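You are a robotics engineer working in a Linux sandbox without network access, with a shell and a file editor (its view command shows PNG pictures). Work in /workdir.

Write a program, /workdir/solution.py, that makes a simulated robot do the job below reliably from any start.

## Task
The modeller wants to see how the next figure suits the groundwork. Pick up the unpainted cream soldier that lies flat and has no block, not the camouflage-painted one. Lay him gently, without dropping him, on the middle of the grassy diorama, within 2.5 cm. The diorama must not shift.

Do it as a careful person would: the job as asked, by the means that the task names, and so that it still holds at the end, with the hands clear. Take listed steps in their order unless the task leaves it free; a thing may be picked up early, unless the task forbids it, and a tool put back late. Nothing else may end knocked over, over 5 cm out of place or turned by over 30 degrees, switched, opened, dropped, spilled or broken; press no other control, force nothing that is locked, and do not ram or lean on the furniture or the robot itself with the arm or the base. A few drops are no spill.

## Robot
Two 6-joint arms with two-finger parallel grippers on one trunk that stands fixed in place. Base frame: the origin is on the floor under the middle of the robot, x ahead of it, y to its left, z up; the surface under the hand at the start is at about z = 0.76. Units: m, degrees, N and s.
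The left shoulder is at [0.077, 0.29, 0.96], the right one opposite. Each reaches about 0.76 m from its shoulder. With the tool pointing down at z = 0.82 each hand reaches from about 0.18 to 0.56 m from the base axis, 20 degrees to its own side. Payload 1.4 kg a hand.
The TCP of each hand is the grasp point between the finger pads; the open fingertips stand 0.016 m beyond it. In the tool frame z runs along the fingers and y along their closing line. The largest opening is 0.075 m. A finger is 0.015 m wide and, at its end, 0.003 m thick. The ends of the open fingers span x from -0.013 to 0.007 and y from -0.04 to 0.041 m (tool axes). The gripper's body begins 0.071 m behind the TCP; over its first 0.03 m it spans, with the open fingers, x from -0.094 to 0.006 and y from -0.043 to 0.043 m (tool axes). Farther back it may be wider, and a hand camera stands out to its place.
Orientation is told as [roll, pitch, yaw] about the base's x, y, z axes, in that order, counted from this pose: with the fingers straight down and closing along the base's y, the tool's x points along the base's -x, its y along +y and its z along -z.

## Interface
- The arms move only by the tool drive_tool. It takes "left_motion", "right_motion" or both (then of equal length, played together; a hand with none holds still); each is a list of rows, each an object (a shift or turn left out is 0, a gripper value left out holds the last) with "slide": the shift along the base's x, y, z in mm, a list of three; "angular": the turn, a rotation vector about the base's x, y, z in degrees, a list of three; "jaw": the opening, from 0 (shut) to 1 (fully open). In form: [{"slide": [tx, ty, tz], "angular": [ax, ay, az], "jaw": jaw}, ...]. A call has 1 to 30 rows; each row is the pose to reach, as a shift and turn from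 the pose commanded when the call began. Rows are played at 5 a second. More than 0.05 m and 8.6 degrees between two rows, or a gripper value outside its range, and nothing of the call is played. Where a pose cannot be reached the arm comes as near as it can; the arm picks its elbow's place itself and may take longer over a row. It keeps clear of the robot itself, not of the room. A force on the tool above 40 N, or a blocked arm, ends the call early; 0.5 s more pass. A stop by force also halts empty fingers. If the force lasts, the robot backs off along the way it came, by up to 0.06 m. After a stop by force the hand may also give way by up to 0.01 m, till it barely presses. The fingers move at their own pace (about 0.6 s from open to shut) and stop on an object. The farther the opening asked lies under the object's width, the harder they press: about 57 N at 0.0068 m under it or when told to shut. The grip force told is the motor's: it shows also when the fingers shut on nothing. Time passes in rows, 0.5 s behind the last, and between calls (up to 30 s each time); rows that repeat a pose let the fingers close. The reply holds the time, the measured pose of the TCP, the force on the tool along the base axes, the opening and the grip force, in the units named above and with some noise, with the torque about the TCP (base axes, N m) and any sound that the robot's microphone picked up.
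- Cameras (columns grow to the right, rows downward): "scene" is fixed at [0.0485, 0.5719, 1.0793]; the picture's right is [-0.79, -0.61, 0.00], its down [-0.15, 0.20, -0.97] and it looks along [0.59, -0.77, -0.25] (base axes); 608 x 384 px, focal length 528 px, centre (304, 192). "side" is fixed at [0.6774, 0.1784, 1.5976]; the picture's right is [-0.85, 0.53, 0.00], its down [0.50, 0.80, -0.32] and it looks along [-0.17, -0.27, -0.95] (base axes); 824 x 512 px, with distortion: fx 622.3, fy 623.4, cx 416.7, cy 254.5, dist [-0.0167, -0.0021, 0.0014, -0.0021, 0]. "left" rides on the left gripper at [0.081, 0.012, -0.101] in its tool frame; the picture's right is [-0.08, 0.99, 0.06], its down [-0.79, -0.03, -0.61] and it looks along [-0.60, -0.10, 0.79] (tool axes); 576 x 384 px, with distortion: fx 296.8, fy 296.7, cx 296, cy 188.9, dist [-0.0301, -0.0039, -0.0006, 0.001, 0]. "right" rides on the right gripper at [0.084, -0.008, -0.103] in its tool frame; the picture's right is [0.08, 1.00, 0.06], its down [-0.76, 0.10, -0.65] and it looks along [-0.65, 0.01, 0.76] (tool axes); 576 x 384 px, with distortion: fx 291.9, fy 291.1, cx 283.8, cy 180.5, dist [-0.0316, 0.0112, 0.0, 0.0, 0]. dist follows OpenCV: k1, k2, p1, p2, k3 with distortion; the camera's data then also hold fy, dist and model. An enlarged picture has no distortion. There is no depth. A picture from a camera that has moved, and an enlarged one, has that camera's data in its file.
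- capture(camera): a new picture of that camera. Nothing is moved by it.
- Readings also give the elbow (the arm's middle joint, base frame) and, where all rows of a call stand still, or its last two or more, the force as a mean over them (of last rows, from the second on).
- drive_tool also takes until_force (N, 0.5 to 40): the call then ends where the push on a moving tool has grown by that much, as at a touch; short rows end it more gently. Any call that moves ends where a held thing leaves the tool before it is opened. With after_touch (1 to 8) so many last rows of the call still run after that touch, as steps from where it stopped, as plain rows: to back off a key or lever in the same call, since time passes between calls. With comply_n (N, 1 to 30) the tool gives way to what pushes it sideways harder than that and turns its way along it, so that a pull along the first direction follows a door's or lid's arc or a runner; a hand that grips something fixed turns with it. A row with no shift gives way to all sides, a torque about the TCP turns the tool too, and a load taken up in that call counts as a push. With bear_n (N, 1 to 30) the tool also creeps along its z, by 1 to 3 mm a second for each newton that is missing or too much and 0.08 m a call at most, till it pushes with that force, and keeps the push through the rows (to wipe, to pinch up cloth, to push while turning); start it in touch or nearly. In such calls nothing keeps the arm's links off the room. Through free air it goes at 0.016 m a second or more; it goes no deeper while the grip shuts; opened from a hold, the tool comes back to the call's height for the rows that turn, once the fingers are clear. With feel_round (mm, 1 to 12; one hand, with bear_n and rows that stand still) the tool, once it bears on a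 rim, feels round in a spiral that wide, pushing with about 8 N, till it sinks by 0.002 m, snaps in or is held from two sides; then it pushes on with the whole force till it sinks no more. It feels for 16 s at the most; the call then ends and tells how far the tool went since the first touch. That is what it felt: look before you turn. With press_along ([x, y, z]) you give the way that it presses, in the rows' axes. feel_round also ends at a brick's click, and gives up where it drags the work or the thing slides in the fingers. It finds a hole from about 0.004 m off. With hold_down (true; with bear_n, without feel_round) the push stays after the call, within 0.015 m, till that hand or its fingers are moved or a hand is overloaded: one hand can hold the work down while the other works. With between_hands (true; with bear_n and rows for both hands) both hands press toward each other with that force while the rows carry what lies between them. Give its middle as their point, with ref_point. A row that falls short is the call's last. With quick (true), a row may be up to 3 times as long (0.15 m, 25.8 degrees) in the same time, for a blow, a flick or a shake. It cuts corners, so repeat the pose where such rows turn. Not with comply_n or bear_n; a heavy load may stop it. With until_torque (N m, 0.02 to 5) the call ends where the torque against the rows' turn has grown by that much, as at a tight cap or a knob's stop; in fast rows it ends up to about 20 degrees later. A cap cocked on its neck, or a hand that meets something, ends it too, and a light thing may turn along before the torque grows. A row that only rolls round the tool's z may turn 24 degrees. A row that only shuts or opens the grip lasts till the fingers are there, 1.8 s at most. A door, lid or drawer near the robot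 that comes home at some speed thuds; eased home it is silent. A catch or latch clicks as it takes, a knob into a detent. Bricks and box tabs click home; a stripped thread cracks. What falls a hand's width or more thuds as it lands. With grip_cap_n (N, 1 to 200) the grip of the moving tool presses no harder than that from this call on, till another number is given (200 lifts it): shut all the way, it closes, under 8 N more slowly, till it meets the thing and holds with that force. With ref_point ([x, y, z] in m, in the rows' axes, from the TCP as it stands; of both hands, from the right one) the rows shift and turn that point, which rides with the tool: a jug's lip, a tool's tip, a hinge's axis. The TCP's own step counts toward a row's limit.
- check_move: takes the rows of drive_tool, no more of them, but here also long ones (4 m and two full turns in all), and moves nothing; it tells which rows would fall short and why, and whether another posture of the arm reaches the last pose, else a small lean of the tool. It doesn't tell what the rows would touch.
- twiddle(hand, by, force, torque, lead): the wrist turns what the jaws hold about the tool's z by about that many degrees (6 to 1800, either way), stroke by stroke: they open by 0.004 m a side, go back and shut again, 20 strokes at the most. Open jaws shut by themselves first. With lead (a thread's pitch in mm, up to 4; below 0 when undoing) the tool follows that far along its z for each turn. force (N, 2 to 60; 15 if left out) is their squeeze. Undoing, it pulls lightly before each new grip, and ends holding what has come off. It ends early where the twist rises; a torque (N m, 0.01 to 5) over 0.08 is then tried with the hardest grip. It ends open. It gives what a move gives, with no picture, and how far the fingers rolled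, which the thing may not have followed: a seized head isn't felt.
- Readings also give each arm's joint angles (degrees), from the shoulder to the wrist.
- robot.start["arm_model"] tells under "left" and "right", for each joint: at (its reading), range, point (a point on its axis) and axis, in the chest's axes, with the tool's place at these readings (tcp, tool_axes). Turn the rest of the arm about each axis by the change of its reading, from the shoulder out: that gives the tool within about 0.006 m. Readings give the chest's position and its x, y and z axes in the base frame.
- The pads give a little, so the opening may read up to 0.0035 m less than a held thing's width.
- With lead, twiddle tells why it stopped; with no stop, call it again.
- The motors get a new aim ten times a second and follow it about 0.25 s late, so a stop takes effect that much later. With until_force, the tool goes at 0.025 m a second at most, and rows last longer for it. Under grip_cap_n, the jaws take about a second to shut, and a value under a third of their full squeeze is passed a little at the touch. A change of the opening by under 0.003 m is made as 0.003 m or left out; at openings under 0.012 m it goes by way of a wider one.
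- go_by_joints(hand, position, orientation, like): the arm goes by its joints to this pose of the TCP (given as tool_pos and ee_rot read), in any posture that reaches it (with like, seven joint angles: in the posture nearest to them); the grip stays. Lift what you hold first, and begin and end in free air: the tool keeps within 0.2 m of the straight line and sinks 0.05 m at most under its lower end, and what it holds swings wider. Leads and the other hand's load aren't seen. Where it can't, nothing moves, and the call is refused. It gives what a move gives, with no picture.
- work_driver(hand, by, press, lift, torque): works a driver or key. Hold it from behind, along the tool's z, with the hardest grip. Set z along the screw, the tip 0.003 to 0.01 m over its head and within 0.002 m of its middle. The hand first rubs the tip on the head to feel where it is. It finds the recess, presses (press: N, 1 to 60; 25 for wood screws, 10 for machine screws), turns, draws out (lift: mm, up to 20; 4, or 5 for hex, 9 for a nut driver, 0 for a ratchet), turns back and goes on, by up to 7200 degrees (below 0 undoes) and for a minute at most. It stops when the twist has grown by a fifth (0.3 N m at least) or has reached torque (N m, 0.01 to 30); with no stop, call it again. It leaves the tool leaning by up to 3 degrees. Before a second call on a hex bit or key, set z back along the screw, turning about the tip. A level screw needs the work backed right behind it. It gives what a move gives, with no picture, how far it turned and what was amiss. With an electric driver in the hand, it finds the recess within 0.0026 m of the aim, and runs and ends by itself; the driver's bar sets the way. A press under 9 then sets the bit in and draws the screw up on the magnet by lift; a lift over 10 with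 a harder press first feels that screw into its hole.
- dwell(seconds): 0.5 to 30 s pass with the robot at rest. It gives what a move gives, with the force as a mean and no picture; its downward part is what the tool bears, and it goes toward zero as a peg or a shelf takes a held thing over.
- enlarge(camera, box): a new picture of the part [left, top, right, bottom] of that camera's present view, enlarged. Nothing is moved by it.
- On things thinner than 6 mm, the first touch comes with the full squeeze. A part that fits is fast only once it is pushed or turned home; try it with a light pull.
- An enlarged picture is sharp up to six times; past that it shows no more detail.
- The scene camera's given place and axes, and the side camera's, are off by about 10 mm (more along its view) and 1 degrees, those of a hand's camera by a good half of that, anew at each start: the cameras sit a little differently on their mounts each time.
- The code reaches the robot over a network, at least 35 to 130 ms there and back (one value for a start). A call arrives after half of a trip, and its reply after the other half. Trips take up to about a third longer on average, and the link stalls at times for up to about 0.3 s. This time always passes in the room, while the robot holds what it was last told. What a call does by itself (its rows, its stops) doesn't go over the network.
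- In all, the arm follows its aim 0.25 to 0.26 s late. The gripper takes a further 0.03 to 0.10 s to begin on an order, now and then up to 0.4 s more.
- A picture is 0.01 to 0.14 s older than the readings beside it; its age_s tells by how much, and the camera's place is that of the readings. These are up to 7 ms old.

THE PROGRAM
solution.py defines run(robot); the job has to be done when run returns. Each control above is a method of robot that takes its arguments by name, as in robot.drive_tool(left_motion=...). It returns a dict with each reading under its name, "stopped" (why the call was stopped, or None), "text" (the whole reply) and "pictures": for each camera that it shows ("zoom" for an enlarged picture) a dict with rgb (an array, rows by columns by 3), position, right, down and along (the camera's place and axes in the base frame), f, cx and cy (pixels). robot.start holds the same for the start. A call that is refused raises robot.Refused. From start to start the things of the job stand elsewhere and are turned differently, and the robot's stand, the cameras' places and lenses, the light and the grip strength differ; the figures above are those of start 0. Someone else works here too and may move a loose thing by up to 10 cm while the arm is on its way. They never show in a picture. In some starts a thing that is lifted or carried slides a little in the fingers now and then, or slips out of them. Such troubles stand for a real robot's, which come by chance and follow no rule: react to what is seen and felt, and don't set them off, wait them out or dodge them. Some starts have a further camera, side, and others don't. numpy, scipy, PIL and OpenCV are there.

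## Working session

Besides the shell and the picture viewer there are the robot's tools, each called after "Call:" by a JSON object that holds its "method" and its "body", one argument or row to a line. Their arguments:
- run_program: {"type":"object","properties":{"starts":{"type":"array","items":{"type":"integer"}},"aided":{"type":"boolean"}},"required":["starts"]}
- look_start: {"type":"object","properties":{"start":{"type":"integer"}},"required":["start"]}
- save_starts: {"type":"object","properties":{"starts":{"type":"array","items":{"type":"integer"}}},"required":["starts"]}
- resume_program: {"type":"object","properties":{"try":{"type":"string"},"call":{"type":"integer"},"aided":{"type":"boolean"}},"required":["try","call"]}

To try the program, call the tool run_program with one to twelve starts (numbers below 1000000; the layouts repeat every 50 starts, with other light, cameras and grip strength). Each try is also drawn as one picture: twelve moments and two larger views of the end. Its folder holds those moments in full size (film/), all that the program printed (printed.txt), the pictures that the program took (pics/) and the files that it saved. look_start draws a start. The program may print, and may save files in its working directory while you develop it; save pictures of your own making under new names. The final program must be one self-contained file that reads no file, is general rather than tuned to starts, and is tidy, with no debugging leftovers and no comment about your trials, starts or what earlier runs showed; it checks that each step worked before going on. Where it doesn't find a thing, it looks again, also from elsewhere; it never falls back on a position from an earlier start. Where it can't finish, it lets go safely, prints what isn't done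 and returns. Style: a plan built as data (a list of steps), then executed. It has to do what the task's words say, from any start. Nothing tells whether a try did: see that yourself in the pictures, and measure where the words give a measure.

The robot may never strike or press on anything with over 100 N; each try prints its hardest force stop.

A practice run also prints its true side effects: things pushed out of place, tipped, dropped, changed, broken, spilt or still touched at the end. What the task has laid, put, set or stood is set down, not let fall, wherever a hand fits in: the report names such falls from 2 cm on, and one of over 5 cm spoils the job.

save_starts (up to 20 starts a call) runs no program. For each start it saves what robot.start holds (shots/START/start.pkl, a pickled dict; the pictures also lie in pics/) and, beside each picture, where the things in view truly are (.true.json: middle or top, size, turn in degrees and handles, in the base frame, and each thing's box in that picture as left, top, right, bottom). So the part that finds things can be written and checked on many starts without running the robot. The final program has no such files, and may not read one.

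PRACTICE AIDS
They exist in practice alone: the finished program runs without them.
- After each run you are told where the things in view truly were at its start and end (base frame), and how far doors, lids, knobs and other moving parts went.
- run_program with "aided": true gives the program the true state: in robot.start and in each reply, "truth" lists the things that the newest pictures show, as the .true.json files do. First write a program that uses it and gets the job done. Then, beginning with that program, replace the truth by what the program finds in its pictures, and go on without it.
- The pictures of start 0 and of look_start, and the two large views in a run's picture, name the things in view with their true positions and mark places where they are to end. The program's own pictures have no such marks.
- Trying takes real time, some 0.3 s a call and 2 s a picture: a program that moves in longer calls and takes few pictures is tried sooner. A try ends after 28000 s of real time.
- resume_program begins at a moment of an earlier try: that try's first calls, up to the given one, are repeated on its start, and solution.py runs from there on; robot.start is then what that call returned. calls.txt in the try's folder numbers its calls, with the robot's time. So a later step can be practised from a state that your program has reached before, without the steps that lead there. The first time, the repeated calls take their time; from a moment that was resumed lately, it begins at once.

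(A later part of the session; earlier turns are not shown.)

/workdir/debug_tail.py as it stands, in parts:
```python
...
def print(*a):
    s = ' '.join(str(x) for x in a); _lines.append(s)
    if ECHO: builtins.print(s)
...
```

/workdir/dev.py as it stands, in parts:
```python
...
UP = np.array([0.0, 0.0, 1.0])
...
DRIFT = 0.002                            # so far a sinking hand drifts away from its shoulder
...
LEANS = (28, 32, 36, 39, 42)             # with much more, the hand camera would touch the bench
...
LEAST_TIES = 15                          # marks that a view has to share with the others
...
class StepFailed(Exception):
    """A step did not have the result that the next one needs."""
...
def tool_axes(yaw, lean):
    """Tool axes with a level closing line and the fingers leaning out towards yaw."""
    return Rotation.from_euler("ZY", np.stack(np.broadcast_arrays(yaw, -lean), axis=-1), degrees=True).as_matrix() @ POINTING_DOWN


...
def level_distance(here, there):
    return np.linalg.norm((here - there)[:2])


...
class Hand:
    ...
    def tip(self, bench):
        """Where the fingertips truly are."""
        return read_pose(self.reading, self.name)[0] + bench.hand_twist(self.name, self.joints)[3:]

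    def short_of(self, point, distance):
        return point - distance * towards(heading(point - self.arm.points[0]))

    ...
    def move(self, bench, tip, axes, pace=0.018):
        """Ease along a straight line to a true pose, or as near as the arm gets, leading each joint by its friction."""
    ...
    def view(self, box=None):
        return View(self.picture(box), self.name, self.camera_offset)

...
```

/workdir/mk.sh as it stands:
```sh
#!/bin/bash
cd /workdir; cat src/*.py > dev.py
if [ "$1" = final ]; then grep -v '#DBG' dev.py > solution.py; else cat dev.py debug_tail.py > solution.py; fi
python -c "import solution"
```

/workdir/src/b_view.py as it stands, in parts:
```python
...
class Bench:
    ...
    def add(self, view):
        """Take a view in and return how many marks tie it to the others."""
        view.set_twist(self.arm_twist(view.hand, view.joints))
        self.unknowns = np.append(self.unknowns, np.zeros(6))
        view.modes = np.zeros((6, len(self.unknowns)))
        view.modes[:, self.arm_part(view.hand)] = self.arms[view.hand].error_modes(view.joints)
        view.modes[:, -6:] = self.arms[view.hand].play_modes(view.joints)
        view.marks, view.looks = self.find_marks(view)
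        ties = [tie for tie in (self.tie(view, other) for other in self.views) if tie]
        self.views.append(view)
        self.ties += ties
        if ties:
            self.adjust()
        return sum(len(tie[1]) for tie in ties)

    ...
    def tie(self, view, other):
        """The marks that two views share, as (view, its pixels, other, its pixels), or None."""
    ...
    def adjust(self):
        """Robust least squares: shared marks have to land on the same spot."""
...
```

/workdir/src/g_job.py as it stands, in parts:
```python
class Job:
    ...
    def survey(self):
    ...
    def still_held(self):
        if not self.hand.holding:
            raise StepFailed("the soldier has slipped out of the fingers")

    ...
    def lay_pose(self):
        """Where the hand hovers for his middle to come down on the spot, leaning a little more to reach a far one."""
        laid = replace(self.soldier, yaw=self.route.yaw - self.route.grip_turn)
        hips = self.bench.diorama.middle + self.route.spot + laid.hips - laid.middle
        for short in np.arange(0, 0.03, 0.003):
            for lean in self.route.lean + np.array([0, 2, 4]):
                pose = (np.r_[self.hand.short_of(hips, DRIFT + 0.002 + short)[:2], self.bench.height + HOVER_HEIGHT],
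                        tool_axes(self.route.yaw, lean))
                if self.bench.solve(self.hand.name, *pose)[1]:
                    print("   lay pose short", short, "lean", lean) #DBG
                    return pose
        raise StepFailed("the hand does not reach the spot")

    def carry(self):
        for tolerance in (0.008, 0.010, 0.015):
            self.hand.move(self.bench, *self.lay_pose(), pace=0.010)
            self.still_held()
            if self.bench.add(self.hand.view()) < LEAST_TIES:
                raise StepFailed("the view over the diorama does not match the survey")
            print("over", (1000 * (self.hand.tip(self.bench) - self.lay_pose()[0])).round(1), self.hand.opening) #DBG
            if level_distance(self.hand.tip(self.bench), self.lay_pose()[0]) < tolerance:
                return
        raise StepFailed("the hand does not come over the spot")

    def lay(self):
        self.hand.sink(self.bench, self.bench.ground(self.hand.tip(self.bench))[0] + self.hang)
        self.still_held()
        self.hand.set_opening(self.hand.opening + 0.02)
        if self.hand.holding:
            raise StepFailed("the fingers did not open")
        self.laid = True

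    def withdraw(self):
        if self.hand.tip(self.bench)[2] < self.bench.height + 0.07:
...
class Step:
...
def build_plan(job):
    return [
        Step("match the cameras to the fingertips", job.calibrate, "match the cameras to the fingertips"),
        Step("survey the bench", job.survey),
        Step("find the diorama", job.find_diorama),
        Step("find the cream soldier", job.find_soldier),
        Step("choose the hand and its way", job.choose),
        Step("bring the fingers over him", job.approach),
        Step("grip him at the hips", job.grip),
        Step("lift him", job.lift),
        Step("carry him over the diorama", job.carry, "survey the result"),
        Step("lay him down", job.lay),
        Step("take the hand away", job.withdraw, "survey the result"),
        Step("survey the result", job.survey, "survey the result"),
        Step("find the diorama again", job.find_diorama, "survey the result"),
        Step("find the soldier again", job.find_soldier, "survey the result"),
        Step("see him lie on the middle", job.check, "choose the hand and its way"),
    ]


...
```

View /workdir/v/a.png

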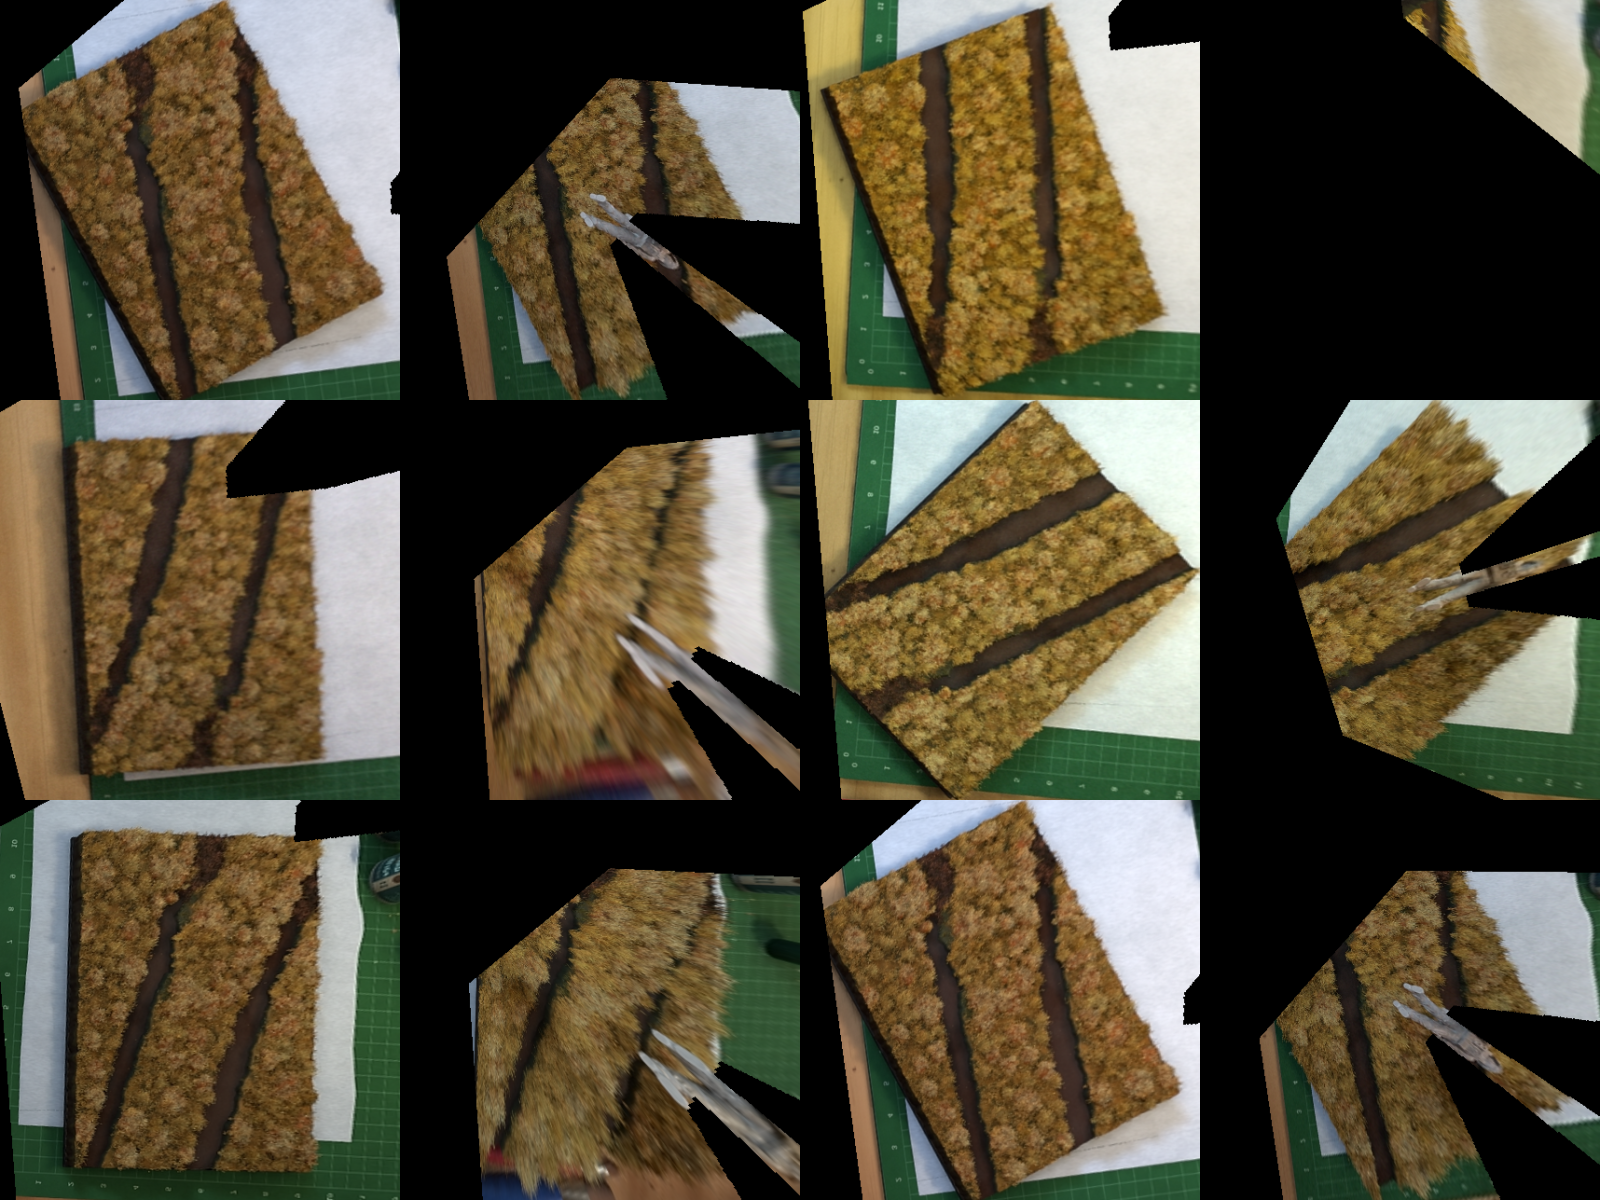

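```bash
cd /workdir && python - <<'E'
p='src/g_job.py'; s=open(p).read()
old=s[s.index("    def carry(self):"):s.index("    def lay(self):")]
new='''    def carry(self):
        """Stop short of the spot with a steep hand: from there the grass looks as it did in the survey."""
        back = 0.02 + 0.003 * (self.route.lean - LEANS[0])
        self.hand.move(self.bench, self.hand.short_of(self.lay_pose()[0], back) + 0.004 * UP,
                       tool_axes(self.route.yaw, LEANS[0]), pace=0.010)
        self.still_held()
        if self.bench.add(self.hand.view()) < LEAST_TIES:
            raise StepFailed("the view over the diorama does not match the survey")

    def aim(self):
        for tolerance in (0.006, 0.008, 0.015):
            self.hand.move(self.bench, *self.lay_pose(), pace=0.008)
            self.still_held()
            self.bench.add(self.hand.view())
            print("over", (1000 * (self.hand.tip(self.bench) - self.lay_pose()[0])).round(1), self.hand.opening) #DBG
            if level_distance(self.hand.tip(self.bench), self.lay_pose()[0]) < tolerance:
                return
        raise StepFailed("the hand does not come over the spot")

'''
s=s.replace(old,new)
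s=s.replace('''        Step("lay him down", job.lay),''','''        Step("bring him over the middle", job.aim, "survey the result"),
        Step("lay him down", job.lay),''')
s=s.replace("self.hand.short_of(hips, DRIFT + 0.002 + short)","self.hand.short_of(hips, DRIFT + short)")
open(p,'w').write(s)
p='src/b_view.py'; s=open(p).read()
s=s.replace('''        if ties:
            self.adjust()
''','''        before = view.twist #DBG
        if ties:
            self.adjust()
        print("   ties", view.hand, [len(tie[1]) for tie in ties], "surprise", np.degrees(view.twist - before)[:3].round(1), (1000 * (view.twist - before)[3:]).round(1)) #DBG
''')
open(p,'w').write(s)
E
./mk.sh
```

```text
(no output)
```

Call:
{"method": "run_program", "body": {
  "starts": [250,263,301,303,305,307,309,311,315,317,321,323],
  "aided": true
}}

```text
start 250: the program ran to its end; ended at 214 s after 103 calls; force stops 0; side effects: none; picture: runs/011_start250/film.png
truly, at the start (base frame, m): unpainted figurine middle [0.657, -0.081, 0.768], turned -93.0 degrees; grassy diorama middle [0.616, 0.11, 0.771], turned 86.0 degrees; decal water dish middle [0.497, -0.368, 0.773], turned -75.0 degrees; sand decal sheet middle [0.638, -0.173, 0.763], its own corners [[0.576, -0.112, 0.763], [0.566, -0.219, 0.763], [0.702, -0.232, 0.763], [0.711, -0.141, 0.763]], 100% lying open; green decal sheet middle [0.664, -0.188, 0.764], its own corners [[0.596, -0.117, 0.765], [0.584, -0.242, 0.765], [0.732, -0.257, 0.764], [0.745, -0.132, 0.764]], 100% lying open; blue paper towel middle [0.669, -0.039, 0.763], its own corners [[0.572, 0.248, 0.763], [0.518, -0.301, 0.763], [0.748, -0.324, 0.763], [0.831, 0.222, 0.763]], 100% lying open; water warmer switch middle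 [0.511, -0.48, 0.782], turned to -7.0 degrees (shut -7.0, open 7.0); camouflaged figurine middle [0.74, -0.11, 0.794], turned -135.0 degrees; mixing cup middle [0.63, -0.419, 0.778], turned -67.0 degrees; water warmer middle [0.557, -0.51, 0.769], turned -96.0 degrees; green craft mat middle [0.749, -0.02, 0.761], turned -96.0 degrees
truly, at the end (base frame, m): unpainted figurine middle [0.612, 0.11, 0.782], turned -116.0 degrees; grassy diorama middle [0.615, 0.112, 0.771], turned 86.0 degrees; decal water dish middle [0.497, -0.368, 0.773], turned -75.0 degrees; sand decal sheet middle [0.638, -0.173, 0.763], its own corners [[0.576, -0.112, 0.763], [0.566, -0.219, 0.763], [0.702, -0.232, 0.763], [0.711, -0.141, 0.763]], 100% lying open; green decal sheet middle [0.664, -0.188, 0.764], its own corners [[0.596, -0.117, 0.765], [0.584, -0.242, 0.765], [0.732, -0.257, 0.764], [0.745, -0.132, 0.764]], 100% lying open; blue paper towel middle [0.669, -0.039, 0.763], its own corners [[0.572, 0.248, 0.763], [0.518, -0.301, 0.763], [0.748, -0.324, 0.763], [0.831, 0.223, 0.763]], 100% lying open
truly, parts that move: water warmer switch turns from -7 (shut) to 7 (open) degrees: -7 at the start, -7 to -7 on the way, -7 at the end; tank crew box lid turns from 0 (shut) to 170 (open) degrees: -0 at the start, -0 to -0 on the way, -0 at the end
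Could not yet lay him down: stopped in row 1 (right hand): the held thing left the tool; the commanded pose is
The soldier lies 0.1 cm from the middle of the diorama. cpu 53

start 263: the program ran to its end; ended at 299 s after 109 calls; force stops 0; side effects: none; picture: runs/011_start263/film.png
truly, at the start (base frame, m): unpainted figurine middle [0.593, -0.094, 0.771], turned -92.0 degrees; grassy diorama middle [0.615, 0.128, 0.774], turned -84.0 degrees; water warmer switch middle [0.455, -0.497, 0.785], turned to -7.0 degrees (shut -7.0, open 7.0); decal water dish middle [0.456, -0.384, 0.776], turned -102.0 degrees; water warmer middle [0.502, -0.525, 0.773], turned -94.0 degrees; square beech plinth middle [0.433, -0.676, 0.774], turned -108.0 degrees; mixing cup middle [0.583, -0.434, 0.781], turned -107.0 degrees; red round paint brush middle [0.586, 0.301, 0.766], turned -4.0 degrees; blue mop dusting brush middle [0.588, 0.326, 0.767], turned -4.0 degrees; black flat pigment brush middle [0.59, 0.351, 0.766], turned -5.0 degrees; blue paper towel middle [0.604, -0.052, 0.766], its own corners [[0.501, 0.233, 0.766], [0.458, -0.317, 0.766], [0.689, -0.335, 0.766], [0.761, 0.213, 0.766]], 100% lying open; sanding block middle [0.452, -0.777, 0.778], turned -4.0 degrees; wooden stirrer middle [0.642, -0.415, 0.764], turned -64.0 degrees; yellow liner brush middle [0.602, 0.408, 0.765], turned -14.0 degrees
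truly, at the end (base frame, m): unpainted figurine middle [0.619, 0.126, 0.786], turned -101.0 degrees; grassy diorama middle [0.615, 0.128, 0.774], turned -84.0 degrees; sand decal sheet middle [0.575, -0.187, 0.767], its own corners [[0.513, -0.127, 0.767], [0.505, -0.234, 0.767], [0.641, -0.244, 0.767], [0.648, -0.153, 0.767]], 100% lying open; green decal sheet middle [0.602, -0.201, 0.767], its own corners [[0.532, -0.132, 0.768], [0.523, -0.257, 0.768], [0.672, -0.269, 0.768], [0.681, -0.143, 0.768]], 100% lying open; blue paper towel middle [0.604, -0.052, 0.766], its own corners [[0.501, 0.233, 0.766], [0.458, -0.317, 0.766], [0.689, -0.335, 0.766], [0.761, 0.213, 0.766]], 100% lying open; decal water dish middle [0.456, -0.384, 0.776], turned -102.0 degrees; camouflaged figurine middle [0.676, -0.122, 0.798], turned -134.0 degrees; tank crew box lid middle [0.75, -0.166, 0.879], turned to -0.0 degrees (shut 0.0, open 170.0); red round paint brush middle [0.586, 0.301, 0.766], turned -4.0 degrees; green craft mat middle [0.684, -0.031, 0.764], turned -94.0 degrees
truly, parts that move: water warmer switch turns from -7 (shut) to 7 (open) degrees: -7 at the start, -7 to -7 on the way, -7 at the end; tank crew box lid turns from 0 (shut) to 170 (open) degrees: -0 at the start, -0 to -0 on the way, -0 at the end
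Could not yet bring the fingers over him: the soldier is no longer where he was.
Could not yet bring the fingers over him: the soldier is no longer where he was.
Could not yet bring the fingers over him: the soldier is no longer where he was.
Could not yet bring the fingers over him: row 12 steps farther than a row can; nothing moved.
The soldier lies 0.3 cm from the middle of the diorama. cpu 98

start 301: the program ran to its end; ended at 138 s after 62 calls; force stops 0; side effects: none; picture: runs/011_start301/film.png
truly, at the start (base frame, m): unpainted figurine middle [0.553, -0.091, 0.764], turned -83.0 degrees; grassy diorama middle [0.535, 0.152, 0.768], turned 86.0 degrees; red round paint brush middle [0.484, 0.298, 0.759], turned 5.0 degrees; blue mop dusting brush middle [0.482, 0.323, 0.761], turned 5.0 degrees; black flat pigment brush middle [0.48, 0.348, 0.76], turned 4.0 degrees; water warmer switch middle [0.48, -0.51, 0.778], turned to -7.0 degrees (shut -7.0, open 7.0); yellow liner brush middle [0.46, 0.408, 0.759], turned -10.0 degrees; decal water dish middle [0.506, -0.41, 0.77], turned -128.0 degrees; water warmer middle [0.53, -0.531, 0.766], turned -85.0 degrees; right turret hatch middle [0.526, 0.492, 0.825], turned to -0.0 degrees (shut 0.0, open 110.0); blue paper towel middle [0.557, -0.047, 0.76], its own corners [[0.411, 0.218, 0.76], [0.455, -0.332, 0.76], [0.685, -0.314, 0.76], [0.67, 0.239, 0.76]], 100% lying open; mixing cup middle [0.595, -0.384, 0.775], turned -97.0 degrees; tank turret middle [0.535, 0.506, 0.814], turned to -0.0 degrees (shut 0.0, open 90.0); model tank middle [0.535, 0.506, 0.778], turned -20.0 degrees; green craft mat middle [0.632, -0.014, 0.758], turned -85.0 degrees; tank barrel middle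 [0.608, 0.479, 0.813], turned to -0.0 degrees (shut 0.0, open 20.0)
truly, at the end (base frame, m): unpainted figurine middle [0.531, 0.154, 0.779], turned -114.0 degrees; grassy diorama middle [0.533, 0.153, 0.768], turned 86.0 degrees; sand decal sheet middle [0.55, -0.185, 0.76], its own corners [[0.479, -0.136, 0.76], [0.487, -0.242, 0.76], [0.624, -0.231, 0.76], [0.616, -0.14, 0.76]], 100% lying open; blue paper towel middle [0.557, -0.047, 0.76], its own corners [[0.41, 0.218, 0.76], [0.455, -0.332, 0.76], [0.685, -0.314, 0.76], [0.67, 0.239, 0.76]], 100% lying open; green decal sheet middle [0.578, -0.195, 0.761], its own corners [[0.499, -0.137, 0.762], [0.509, -0.263, 0.761], [0.658, -0.251, 0.761], [0.648, -0.125, 0.761]], 100% lying open; red round paint brush middle [0.484, 0.298, 0.759], turned 5.0 degrees; camouflaged figurine middle [0.639, -0.105, 0.791], turned -125.0 degrees; blue mop dusting brush middle [0.482, 0.323, 0.761], turned 5.0 degrees; black flat pigment brush middle [0.48, 0.348, 0.76], turned 4.0 degrees; tank crew box lid middle [0.719, -0.137, 0.865], turned to -0.0 degrees (shut 0.0, open 170.0); yellow liner brush middle [0.46, 0.408, 0.759], turned -10.0 degrees; green craft mat middle [0.632, -0.014, 0.758], turned -85.0 degrees; decal water dish middle [0.506, -0.41, 0.77], turned -128.0 degrees; tank crew box middle [0.721, -0.138, 0.812], turned -100.0 degrees; rust jar lid middle [0.705, -0.05, 0.796], turned -83.0 degrees; right turret hatch middle [0.526, 0.492, 0.825], turned to -0.0 degrees (shut 0.0, open 110.0)
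truly, parts that move: water warmer switch turns from -7 (shut) to 7 (open) degrees: -7 at the start, -7 to -7 on the way, -7 at the end; right turret hatch turns from 0 (shut) to 110 (open) degrees: -0 at the start, -0 to -0 on the way, -0 at the end; tank turret turns from 0 (shut) to 90 (open) degrees: -0 at the start, -0 to -0 on the way, -0 at the end; tank barrel turns from 0 (shut) to 20 (open) degrees: -0 at the start, -0 to -0 on the way, -0 at the end; tank crew box lid turns from 0 (shut) to 170 (open) degrees: -0 at the start, -0 to -0 on the way, -0 at the end
The soldier lies 0.0 cm from the middle of the diorama. cpu 33

start 303: the program ran to its end; ended at 127 s after 59 calls; force stops 0; side effects: none; picture: runs/011_start303/film.png
truly, at the start (base frame, m): unpainted figurine middle [0.538, -0.043, 0.775], turned -81.0 degrees; grassy diorama middle [0.526, 0.217, 0.778], turned 10.0 degrees; red round paint brush middle [0.46, 0.344, 0.77], turned 7.0 degrees; blue mop dusting brush middle [0.457, 0.369, 0.771], turned 6.0 degrees; black flat pigment brush middle [0.455, 0.394, 0.77], turned 5.0 degrees; sand decal sheet middle [0.538, -0.137, 0.771], its own corners [[0.465, -0.09, 0.771], [0.477, -0.196, 0.771], [0.613, -0.182, 0.771], [0.603, -0.091, 0.771]], 100% lying open; yellow liner brush middle [0.419, 0.448, 0.769], turned -18.0 degrees; green decal sheet middle [0.566, -0.146, 0.771], its own corners [[0.486, -0.091, 0.772], [0.499, -0.216, 0.772], [0.647, -0.2, 0.772], [0.634, -0.075, 0.772]], 100% lying open; blue paper towel middle [0.541, 0.001, 0.77], its own corners [[0.389, 0.262, 0.77], [0.446, -0.287, 0.77], [0.677, -0.262, 0.77], [0.648, 0.29, 0.77]], 100% lying open; decal water dish middle [0.456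, -0.356, 0.78], turned -64.0 degrees; green craft mat middle [0.616, 0.036, 0.768], turned -84.0 degrees; camouflaged figurine middle [0.625, -0.055, 0.802], turned -123.0 degrees; dark earth jar lid middle [0.687, 0.088, 0.807], turned -77.0 degrees; softener cap middle [0.711, 0.16, 0.818], turned -81.0 degrees; dark earth pigment jar middle [0.689, 0.089, 0.786], turned -77.0 degrees; decal softener bottle middle [0.711, 0.16, 0.796], turned -81.0 degrees
truly, at the end (base frame, m): unpainted figurine middle [0.533, 0.216, 0.789], turned -103.0 degrees; grassy diorama middle [0.526, 0.217, 0.778], turned 10.0 degrees; sand decal sheet middle [0.538, -0.137, 0.771], its own corners [[0.465, -0.089, 0.771], [0.477, -0.195, 0.771], [0.613, -0.181, 0.771], [0.603, -0.09, 0.771]], 100% lying open; green decal sheet middle [0.566, -0.146, 0.771], its own corners [[0.486, -0.09, 0.772], [0.499, -0.215, 0.772], [0.647, -0.2, 0.772], [0.634, -0.075, 0.772]], 100% lying open; blue paper towel middle [0.541, 0.001, 0.77], its own corners [[0.389, 0.262, 0.77], [0.446, -0.286, 0.77], [0.676, -0.262, 0.77], [0.648, 0.29, 0.77]], 100% lying open; decal water dish middle [0.456, -0.356, 0.78], turned -64.0 degrees; red round paint brush middle [0.46, 0.344, 0.77], turned 7.0 degrees; camouflaged figurine middle [0.625, -0.055, 0.802], turned -123.0 degrees; blue mop dusting brush middle [0.457, 0.369, 0.771], turned 6.0 degrees; black flat pigment brush middle [0.455, 0.394, 0.77], turned 5.0 degrees; tank crew box lid middle [0.706, -0.085, 0.88], turned to -0.0 degrees (shut 0.0, open 170.0); yellow liner brush middle [0.419, 0.448, 0.769], turned -18.0 degrees; green craft mat middle [0.616, 0.036, 0.768], turned -84.0 degrees; mixing cup middle [0.617, -0.322, 0.785], turned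 -71.0 degrees; tank crew box middle [0.708, -0.086, 0.825], turned -99.0 degrees; rust jar lid middle [0.69, 0.002, 0.807], turned -82.0 degrees
truly, parts that move: water warmer switch turns from -7 (shut) to 7 (open) degrees: -7 at the start, -7 to -7 on the way, -7 at the end; tank crew box lid turns from 0 (shut) to 170 (open) degrees: -0 at the start, -0 to -0 on the way, -0 at the end
The soldier lies 0.6 cm from the middle of the diorama. cpu 34

start 305: the program ran to its end; ended at 137 s after 63 calls; force stops 0; side effects: none; picture: runs/011_start305/film.png
truly, at the start (base frame, m): unpainted figurine middle [0.602, -0.095, 0.777], turned -88.0 degrees; grassy diorama middle [0.577, 0.077, 0.78], turned -86.0 degrees; water warmer switch middle [0.489, -0.505, 0.791], turned to -7.0 degrees (shut -7.0, open 7.0); decal water dish middle [0.515, -0.414, 0.782], turned -78.0 degrees; water warmer middle [0.537, -0.531, 0.778], turned -91.0 degrees; blue paper towel middle [0.61, -0.052, 0.772], its own corners [[0.49, 0.226, 0.772], [0.481, -0.326, 0.772], [0.712, -0.33, 0.772], [0.751, 0.222, 0.772]], 100% lying open; red round paint brush middle [0.571, 0.299, 0.771], turned 0.0 degrees; square beech plinth middle [0.478, -0.671, 0.78], turned -125.0 degrees; blue mop dusting brush middle [0.572, 0.324, 0.773], turned -1.0 degrees; black flat pigment brush middle [0.546, 0.365, 0.772], turned -1.0 degrees; yellow liner brush middle [0.528, 0.425, 0.771], turned -14.0 degrees; green craft mat middle [0.689, -0.027, 0.77], turned -91.0 degrees; sand decal sheet middle [0.59, -0.189, 0.772], its own corners [[0.524, -0.133, 0.772], [0.522, -0.239, 0.772], [0.659, -0.242, 0.772], [0.661, -0.15, 0.772]], 100% lying open; mixing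 cup middle [0.651, -0.393, 0.787], turned -63.0 degrees
truly, at the end (base frame, m): unpainted figurine middle [0.577, 0.076, 0.792], turned -62.0 degrees; grassy diorama middle [0.577, 0.077, 0.78], turned -86.0 degrees; sand decal sheet middle [0.59, -0.189, 0.772], its own corners [[0.524, -0.133, 0.772], [0.522, -0.239, 0.772], [0.659, -0.242, 0.772], [0.661, -0.15, 0.772]], 100% lying open; blue paper towel middle [0.61, -0.052, 0.772], its own corners [[0.491, 0.226, 0.772], [0.481, -0.326, 0.772], [0.712, -0.33, 0.772], [0.751, 0.222, 0.772]], 100% lying open; green decal sheet middle [0.617, -0.201, 0.773], its own corners [[0.544, -0.136, 0.774], [0.542, -0.262, 0.774], [0.691, -0.264, 0.773], [0.693, -0.139, 0.773]], 100% lying open; red round paint brush middle [0.571, 0.299, 0.771], turned 0.0 degrees; black flat pigment brush middle [0.546, 0.365, 0.772], turned -1.0 degrees; camouflaged figurine middle [0.687, -0.117, 0.803], turned -130.0 degrees; blue mop dusting brush middle [0.572, 0.324, 0.773], turned -1.0 degrees; decal water dish middle [0.515, -0.414, 0.782], turned -78.0 degrees; yellow liner brush middle [0.528, 0.425, 0.771], turned -14.0 degrees
truly, parts that move: water warmer switch turns from -7 (shut) to 7 (open) degrees: -7 at the start, -7 to -7 on the way, -7 at the end; right turret hatch turns from 0 (shut) to 110 (open) degrees: -0 at the start, -0 to -0 on the way, -0 at the end; tank crew box lid turns from 0 (shut) to 170 (open) degrees: -0 at the start, -0 to -0 on the way, -0 at the end
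The soldier lies 0.2 cm from the middle of the diorama. cpu 34

start 307: the program ran to its end; ended at 133 s after 63 calls; force stops 0; side effects: none; picture: runs/011_start307/film.png
truly, at the start (base frame, m): unpainted figurine middle [0.546, -0.133, 0.773], turned -91.0 degrees; grassy diorama middle [0.539, 0.099, 0.776], turned -174.0 degrees; sand decal sheet middle [0.529, -0.226, 0.768], its own corners [[0.466, -0.166, 0.768], [0.458, -0.273, 0.768], [0.595, -0.283, 0.768], [0.602, -0.192, 0.768]], 100% lying open; green decal sheet middle [0.555, -0.24, 0.769], its own corners [[0.486, -0.171, 0.77], [0.477, -0.296, 0.77], [0.625, -0.307, 0.769], [0.635, -0.182, 0.769]], 100% lying open; blue paper towel middle [0.557, -0.09, 0.768], its own corners [[0.453, 0.194, 0.768], [0.412, -0.356, 0.768], [0.643, -0.374, 0.768], [0.713, 0.175, 0.768]], 100% lying open; decal water dish middle [0.418, -0.443, 0.778], turned -94.0 degrees; camouflaged figurine middle [0.63, -0.16, 0.799], turned -134.0 degrees; red round paint brush middle [0.538, 0.262, 0.767], turned -4.0 degrees; blue mop dusting brush middle [0.54, 0.287, 0.769], turned -4.0 degrees; black flat pigment brush middle [0.542, 0.312, 0.768], turned -5.0 degrees; green craft mat middle [0.637, -0.07, 0.766], turned -94.0 degrees; yellow liner brush middle [0.507, 0.355, 0.767], turned -2.0 degrees; tank crew box lid middle [0.704, -0.205, 0.869], turned to -0.0 degrees (shut 0.0, open 170.0)
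truly, at the end (base frame, m): unpainted figurine middle [0.542, 0.099, 0.785], turned -58.0 degrees; grassy diorama middle [0.54, 0.099, 0.776], turned -174.0 degrees; sand decal sheet middle [0.529, -0.226, 0.768], its own corners [[0.466, -0.166, 0.768], [0.458, -0.273, 0.768], [0.595, -0.283, 0.768], [0.602, -0.192, 0.768]], 100% lying open; blue paper towel middle [0.557, -0.09, 0.768], its own corners [[0.453, 0.194, 0.768], [0.412, -0.356, 0.768], [0.643, -0.374, 0.768], [0.713, 0.175, 0.768]], 100% lying open; green decal sheet middle [0.555, -0.24, 0.769], its own corners [[0.486, -0.171, 0.77], [0.477, -0.296, 0.77], [0.625, -0.307, 0.769], [0.635, -0.182, 0.769]], 100% lying open; camouflaged figurine middle [0.63, -0.16, 0.799], turned -134.0 degrees; red round paint brush middle [0.538, 0.262, 0.767], turned -4.0 degrees; tank crew box lid middle [0.704, -0.205, 0.869], turned to -0.0 degrees (shut 0.0, open 170.0); yellow liner brush middle [0.507, 0.355, 0.767], turned -2.0 degrees; green craft mat middle [0.637, -0.07, 0.766], turned -94.0 degrees; blue mop dusting brush middle [0.54, 0.287, 0.769], turned -4.0 degrees; black flat pigment brush middle [0.542, 0.312, 0.768], turned -5.0 degrees; decal water dish middle [0.418, -0.443, 0.778], turned -94.0 degrees; rust jar lid middle [0.703, -0.116, 0.804], turned -92.0 degrees; tank crew box middle [0.705, -0.205, 0.819], turned -109.0 degrees; dry mud jar lid middle [0.71, -0.077, 0.804], turned -97.0 degrees
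truly, parts that move: tank crew box lid turns from 0 (shut) to 170 (open) degrees: -0 at the start, -0 to -0 on the way, -0 at the end; water warmer switch turns from -7 (shut) to 7 (open) degrees: -7 at the start, -7 to -7 on the way, -7 at the end; right turret hatch turns from 0 (shut) to 110 (open) degrees: -0 at the start, -0 to -0 on the way, -0 at the end
The soldier lies 0.1 cm from the middle of the diorama. cpu 32

start 309: the program ran to its end; ended at 126 s after 59 calls; force stops 0; side effects: none; picture: runs/011_start309/film.png
truly, at the start (base frame, m): unpainted figurine middle [0.565, -0.093, 0.764], turned -87.0 degrees; grassy diorama middle [0.552, 0.099, 0.767], turned 94.0 degrees; sand decal sheet middle [0.555, -0.187, 0.76], its own corners [[0.488, -0.133, 0.76], [0.489, -0.24, 0.76], [0.626, -0.239, 0.76], [0.625, -0.147, 0.76]], 100% lying open; red round paint brush middle [0.525, 0.3, 0.759], turned 1.0 degrees; blue mop dusting brush middle [0.525, 0.325, 0.761], turned 0.0 degrees; green decal sheet middle [0.583, -0.199, 0.76], its own corners [[0.508, -0.136, 0.761], [0.509, -0.261, 0.761], [0.658, -0.26, 0.761], [0.658, -0.135, 0.761]], 100% lying open; blue paper towel middle [0.573, -0.05, 0.76], its own corners [[0.446, 0.225, 0.76], [0.45, -0.327, 0.76], [0.681, -0.325, 0.76], [0.707, 0.227, 0.76]], 100% lying open; black flat pigment brush middle [0.525, 0.35, 0.76], turned -1.0 degrees; yellow liner brush middle [0.525, 0.375, 0.758], turned 0.0 degrees; decal water dish middle [0.507, -0.403, 0.77], turned -74.0 degrees; camouflaged figurine middle [0.651, -0.114, 0.791], turned -129.0 degrees; right turret hatch middle [0.522, 0.48, 0.825], turned to -0.0 degrees (shut 0.0, open 110.0); green craft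 mat middle [0.65, -0.023, 0.758], turned -90.0 degrees; tank turret middle [0.522, 0.496, 0.813], turned to -0.0 degrees (shut 0.0, open 90.0); tank crew box lid middle [0.728, -0.152, 0.869], turned to -0.0 degrees (shut 0.0, open 170.0); left turret hatch middle [0.515, 0.511, 0.825], turned to -0.0 degrees (shut 0.0, open 110.0)
truly, at the end (base frame, m): unpainted figurine middle [0.552, 0.098, 0.779], turned -56.0 degrees; grassy diorama middle [0.552, 0.099, 0.767], turned 94.0 degrees; sand decal sheet middle [0.555, -0.187, 0.76], its own corners [[0.488, -0.133, 0.76], [0.489, -0.24, 0.76], [0.626, -0.239, 0.76], [0.625, -0.147, 0.76]], 100% lying open; blue paper towel middle [0.573, -0.05, 0.76], its own corners [[0.446, 0.225, 0.76], [0.45, -0.327, 0.76], [0.681, -0.325, 0.76], [0.707, 0.227, 0.76]], 100% lying open; green decal sheet middle [0.583, -0.199, 0.76], its own corners [[0.508, -0.136, 0.761], [0.509, -0.261, 0.761], [0.658, -0.26, 0.761], [0.658, -0.135, 0.761]], 100% lying open; red round paint brush middle [0.525, 0.3, 0.759], turned 1.0 degrees; camouflaged figurine middle [0.651, -0.114, 0.791], turned -129.0 degrees; blue mop dusting brush middle [0.525, 0.325, 0.761], turned 0.0 degrees; black flat pigment brush middle [0.525, 0.35, 0.76], turned -1.0 degrees; tank crew box lid middle [0.728, -0.152, 0.869], turned to -0.0 degrees (shut 0.0, open 170.0); decal water dish middle [0.507, -0.403, 0.77], turned -74.0 degrees; yellow liner brush middle [0.525, 0.375, 0.758], turned 0.0 degrees; right turret hatch middle [0.522, 0.48, 0.825], turned to -0.0 degrees (shut 0.0, open 110.0); green craft mat middle [0.65, -0.023, 0.758], turned -90.0 degrees
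truly, parts that move: right turret hatch turns from 0 (shut) to 110 (open) degrees: -0 at the start, -0 to -0 on the way, -0 at the end; tank turret turns from 0 (shut) to 90 (open) degrees: -0 at the start, -0 to -0 on the way, -0 at the end; tank crew box lid turns from 0 (shut) to 170 (open) degrees: -0 at the start, -0 to -0 on the way, -0 at the end; left turret hatch turns from 0 (shut) to 110 (open) degrees: -0 at the start, -0 to -0 on the way, -0 at the end; water warmer switch turns from -7 (shut) to 7 (open) degrees: -7 at the start, -7 to -7 on the way, -7 at the end
The soldier lies 0.2 cm from the middle of the diorama. cpu 33

start 311: the program ran to its end; ended at 132 s after 69 calls; force stops 0; side effects: none; picture: runs/011_start311/film.png
truly, at the start (base frame, m): unpainted figurine middle [0.576, -0.162, 0.773], turned -88.0 degrees; grassy diorama middle [0.559, 0.056, 0.776], turned 18.0 degrees; sand decal sheet middle [0.564, -0.256, 0.769], its own corners [[0.498, -0.201, 0.769], [0.497, -0.307, 0.769], [0.634, -0.309, 0.769], [0.635, -0.217, 0.769]], 100% lying open; green decal sheet middle [0.592, -0.268, 0.769], its own corners [[0.518, -0.204, 0.77], [0.517, -0.33, 0.77], [0.666, -0.331, 0.77], [0.667, -0.205, 0.77]], 100% lying open; red round paint brush middle [0.543, 0.231, 0.768], turned 0.0 degrees; blue paper towel middle [0.584, -0.119, 0.768], its own corners [[0.462, 0.158, 0.768], [0.456, -0.394, 0.768], [0.688, -0.396, 0.768], [0.723, 0.155, 0.768]], 100% lying open; decal water dish middle [0.455, -0.478, 0.778], turned -42.0 degrees; blue mop dusting brush middle [0.543, 0.256, 0.769], turned -1.0 degrees; black flat pigment brush middle [0.543, 0.281, 0.768], turned -2.0 degrees; camouflaged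 figurine middle [0.661, -0.184, 0.8], turned -130.0 degrees; yellow liner brush middle [0.573, 0.318, 0.767], turned 8.0 degrees; green craft mat middle [0.662, -0.093, 0.766], turned -91.0 degrees; mixing cup middle [0.613, -0.455, 0.783], turned -124.0 degrees; water warmer switch middle [0.465, -0.573, 0.787], turned to -7.0 degrees (shut -7.0, open 7.0); tank crew box lid middle [0.738, -0.224, 0.872], turned to -0.0 degrees (shut 0.0, open 170.0); tank crew box middle [0.739, -0.224, 0.82], turned -105.0 degrees
truly, at the end (base frame, m): unpainted figurine middle [0.56, 0.054, 0.786], turned -57.0 degrees; grassy diorama middle [0.56, 0.057, 0.776], turned 18.0 degrees; blue paper towel middle [0.584, -0.119, 0.768], its own corners [[0.463, 0.158, 0.768], [0.456, -0.394, 0.768], [0.688, -0.396, 0.768], [0.723, 0.155, 0.768]], 100% lying open; sand decal sheet middle [0.564, -0.256, 0.769], its own corners [[0.498, -0.2, 0.769], [0.497, -0.307, 0.769], [0.634, -0.309, 0.769], [0.635, -0.217, 0.769]], 100% lying open; red round paint brush middle [0.543, 0.231, 0.768], turned 0.0 degrees; green decal sheet middle [0.592, -0.268, 0.769], its own corners [[0.518, -0.204, 0.77], [0.517, -0.33, 0.77], [0.666, -0.331, 0.77], [0.667, -0.205, 0.77]], 100% lying open; black flat pigment brush middle [0.543, 0.281, 0.768], turned -2.0 degrees; blue mop dusting brush middle [0.543, 0.256, 0.769], turned -1.0 degrees; camouflaged figurine middle [0.661, -0.184, 0.8], turned -130.0 degrees; green craft mat middle [0.662, -0.093, 0.766], turned -91.0 degrees; yellow liner brush middle [0.573, 0.318, 0.767], turned 8.0 degrees; tank crew box lid middle [0.738, -0.224, 0.872], turned to -0.0 degrees (shut 0.0, open 170.0)
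truly, parts that move: water warmer switch turns from -7 (shut) to 7 (open) degrees: -7 at the start, -7 to -7 on the way, -7 at the end; tank crew box lid turns from 0 (shut) to 170 (open) degrees: -0 at the start, -0 to -0 on the way, -0 at the end; right turret hatch turns from 0 (shut) to 110 (open) degrees: -0 at the start, -0 to -0 on the way, -0 at the end; left turret hatch turns from 0 (shut) to 110 (open) degrees: -0 at the start, -0 to -0 on the way, -0 at the end; tank turret turns from 0 (shut) to 90 (open) degrees: -0 at the start, -0 to -0 on the way, -0 at the end
The soldier lies 0.3 cm from the middle of the diorama. cpu 34

start 315: the program ran to its end; ended at 126 s after 60 calls; force stops 0; side effects: none; picture: runs/011_start315/film.png
truly, at the start (base frame, m): unpainted figurine middle [0.606, -0.119, 0.769], turned -85.0 degrees; grassy diorama middle [0.591, 0.067, 0.772], turned -108.0 degrees; sand decal sheet middle [0.598, -0.213, 0.765], its own corners [[0.53, -0.16, 0.765], [0.533, -0.267, 0.765], [0.67, -0.262, 0.765], [0.667, -0.171, 0.765]], 100% lying open; blue paper towel middle [0.612, -0.075, 0.765], its own corners [[0.478, 0.196, 0.765], [0.497, -0.355, 0.765], [0.728, -0.348, 0.765], [0.738, 0.205, 0.765]], 100% lying open; green decal sheet middle [0.626, -0.224, 0.765], its own corners [[0.55, -0.163, 0.766], [0.554, -0.288, 0.766], [0.703, -0.283, 0.766], [0.699, -0.158, 0.766]], 100% lying open; red round paint brush middle [0.555, 0.273, 0.764], turned 3.0 degrees; decal water dish middle [0.486, -0.436, 0.775], turned -127.0 degrees; camouflaged figurine middle [0.692, -0.137, 0.796], turned -127.0 degrees; blue mop dusting brush middle [0.561, 0.298, 0.766], turned 3.0 degrees; black flat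 pigment brush middle [0.549, 0.336, 0.765], turned -8.0 degrees; green craft mat middle [0.689, -0.046, 0.763], turned -88.0 degrees
truly, at the end (base frame, m): unpainted figurine middle [0.593, 0.066, 0.785], turned -57.0 degrees; grassy diorama middle [0.591, 0.067, 0.772], turned -108.0 degrees; sand decal sheet middle [0.598, -0.213, 0.765], its own corners [[0.53, -0.16, 0.765], [0.533, -0.267, 0.765], [0.67, -0.262, 0.765], [0.667, -0.171, 0.765]], 100% lying open; blue paper towel middle [0.612, -0.075, 0.765], its own corners [[0.478, 0.196, 0.765], [0.497, -0.355, 0.765], [0.728, -0.348, 0.765], [0.738, 0.205, 0.765]], 100% lying open; green decal sheet middle [0.626, -0.224, 0.765], its own corners [[0.55, -0.163, 0.766], [0.554, -0.288, 0.766], [0.703, -0.283, 0.766], [0.699, -0.158, 0.766]], 100% lying open; red round paint brush middle [0.555, 0.273, 0.764], turned 3.0 degrees; black flat pigment brush middle [0.549, 0.336, 0.765], turned -8.0 degrees; camouflaged figurine middle [0.692, -0.137, 0.796], turned -127.0 degrees; blue mop dusting brush middle [0.561, 0.298, 0.766], turned 3.0 degrees; decal water dish middle [0.486, -0.436, 0.775], turned -127.0 degrees; yellow liner brush middle [0.554, 0.373, 0.764], turned -16.0 degrees
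truly, parts that move: water warmer switch turns from -7 (shut) to 7 (open) degrees: -7 at the start, -7 to -7 on the way, -7 at the end; right turret hatch turns from 0 (shut) to 110 (open) degrees: -0 at the start, -0 to -0 on the way, -0 at the end; tank turret turns from 0 (shut) to 90 (open) degrees: -0 at the start, -0 to -0 on the way, -0 at the end; left turret hatch turns from 0 (shut) to 110 (open) degrees: -0 at the start, -0 to -0 on the way, -0 at the end; tank crew box lid turns from 0 (shut) to 170 (open) degrees: -0 at the start, -0 to -0 on the way, -0 at the end
The soldier lies 0.2 cm from the middle of the diorama. cpu 33

start 317: the program ran to its end; ended at 132 s after 62 calls; force stops 0; side effects: none; picture: runs/011_start317/film.png
truly, at the start (base frame, m): unpainted figurine middle [0.568, -0.102, 0.772], turned -88.0 degrees; grassy diorama middle [0.565, 0.096, 0.775], turned 110.0 degrees; red round paint brush middle [0.537, 0.292, 0.767], turned 0.0 degrees; sand decal sheet middle [0.556, -0.196, 0.768], its own corners [[0.49, -0.14, 0.768], [0.489, -0.247, 0.768], [0.626, -0.249, 0.768], [0.627, -0.157, 0.768]], 100% lying open; blue paper towel middle [0.577, -0.059, 0.767], its own corners [[0.456, 0.219, 0.767], [0.448, -0.333, 0.767], [0.679, -0.337, 0.767], [0.717, 0.215, 0.767]], 100% lying open; blue mop dusting brush middle [0.537, 0.317, 0.768], turned -1.0 degrees; green decal sheet middle [0.584, -0.208, 0.768], its own corners [[0.51, -0.143, 0.769], [0.508, -0.269, 0.769], [0.658, -0.271, 0.769], [0.66, -0.146, 0.769]], 100% lying open; black flat pigment brush middle [0.538, 0.342, 0.767], turned -2.0 degrees; decal water dish middle [0.456, -0.417, 0.777], turned -84.0 degrees; camouflaged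 figurine middle [0.653, -0.124, 0.799], turned -130.0 degrees; green craft mat middle [0.655, -0.034, 0.765], turned -91.0 degrees; yellow liner brush middle [0.583, 0.377, 0.766], turned -18.0 degrees; tank crew box lid middle [0.73, -0.164, 0.869], turned to -0.0 degrees (shut 0.0, open 170.0)
truly, at the end (base frame, m): unpainted figurine middle [0.557, 0.108, 0.784], turned 131.0 degrees; grassy diorama middle [0.566, 0.097, 0.775], turned 110.0 degrees; sand decal sheet middle [0.556, -0.196, 0.768], its own corners [[0.49, -0.14, 0.768], [0.489, -0.247, 0.768], [0.626, -0.249, 0.768], [0.627, -0.157, 0.768]], 100% lying open; blue paper towel middle [0.577, -0.059, 0.767], its own corners [[0.456, 0.219, 0.767], [0.448, -0.333, 0.767], [0.679, -0.337, 0.767], [0.717, 0.215, 0.767]], 100% lying open; green decal sheet middle [0.584, -0.208, 0.768], its own corners [[0.51, -0.143, 0.769], [0.508, -0.269, 0.769], [0.658, -0.271, 0.769], [0.66, -0.146, 0.769]], 100% lying open; camouflaged figurine middle [0.653, -0.124, 0.799], turned -130.0 degrees; red round paint brush middle [0.537, 0.292, 0.767], turned 0.0 degrees; blue mop dusting brush middle [0.537, 0.317, 0.768], turned -1.0 degrees; black flat pigment brush middle [0.538, 0.342, 0.767], turned -2.0 degrees; decal water dish middle [0.456, -0.417, 0.777], turned -84.0 degrees; tank crew box lid middle [0.73, -0.164, 0.869], turned to -0.0 degrees (shut 0.0, open 170.0); green craft mat middle [0.655, -0.034, 0.765], turned -91.0 degrees
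truly, parts that move: tank crew box lid turns from 0 (shut) to 170 (open) degrees: -0 at the start, -0 to -0 on the way, -0 at the end; water warmer switch turns from -7 (shut) to 7 (open) degrees: -7 at the start, -7 to -7 on the way, -7 at the end; tank turret turns from 0 (shut) to 90 (open) degrees: -0 at the start, -0 to -0 on the way, -0 at the end; right turret hatch turns from 0 (shut) to 110 (open) degrees: -0 at the start, -0 to -0 on the way, -0 at the end
The soldier lies 1.1 cm from the middle of the diorama. cpu 32

start 321: the program ran to its end; ended at 133 s after 65 calls; force stops 0; side effects: none; picture: runs/011_start321/film.png
truly, at the start (base frame, m): unpainted figurine middle [0.559, -0.128, 0.778], turned -90.0 degrees; grassy diorama middle [0.556, 0.047, 0.781], turned 170.0 degrees; sand decal sheet middle [0.543, -0.221, 0.773], its own corners [[0.479, -0.163, 0.773], [0.473, -0.27, 0.773], [0.61, -0.277, 0.773], [0.615, -0.186, 0.773]], 100% lying open; red round paint brush middle [0.544, 0.266, 0.772], turned -3.0 degrees; blue paper towel middle [0.569, -0.086, 0.773], its own corners [[0.46, 0.197, 0.773], [0.429, -0.354, 0.773], [0.66, -0.367, 0.773], [0.72, 0.182, 0.773]], 100% lying open; green decal sheet middle [0.57, -0.235, 0.774], its own corners [[0.499, -0.167, 0.775], [0.492, -0.293, 0.775], [0.641, -0.301, 0.774], [0.648, -0.176, 0.774]], 100% lying open; decal water dish middle [0.393, -0.429, 0.783], turned -73.0 degrees; blue mop dusting brush middle [0.545, 0.291, 0.774], turned -3.0 degrees; black flat pigment brush middle [0.547, 0.316, 0.773], turned -4.0 degrees; yellow liner brush middle [0.548, 0.341, 0.772], turned -3.0 degrees; camouflaged figurine middle [0.643, -0.154, 0.804], turned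 -133.0 degrees; green craft mat middle [0.648, -0.064, 0.771], turned -93.0 degrees; mixing cup middle [0.545, -0.435, 0.788], turned -92.0 degrees; tank crew box lid middle [0.717, -0.197, 0.889], turned to -0.0 degrees (shut 0.0, open 170.0); water warmer switch middle [0.429, -0.533, 0.792], turned to -7.0 degrees (shut -7.0, open 7.0); tank crew box middle [0.719, -0.198, 0.831], turned -108.0 degrees
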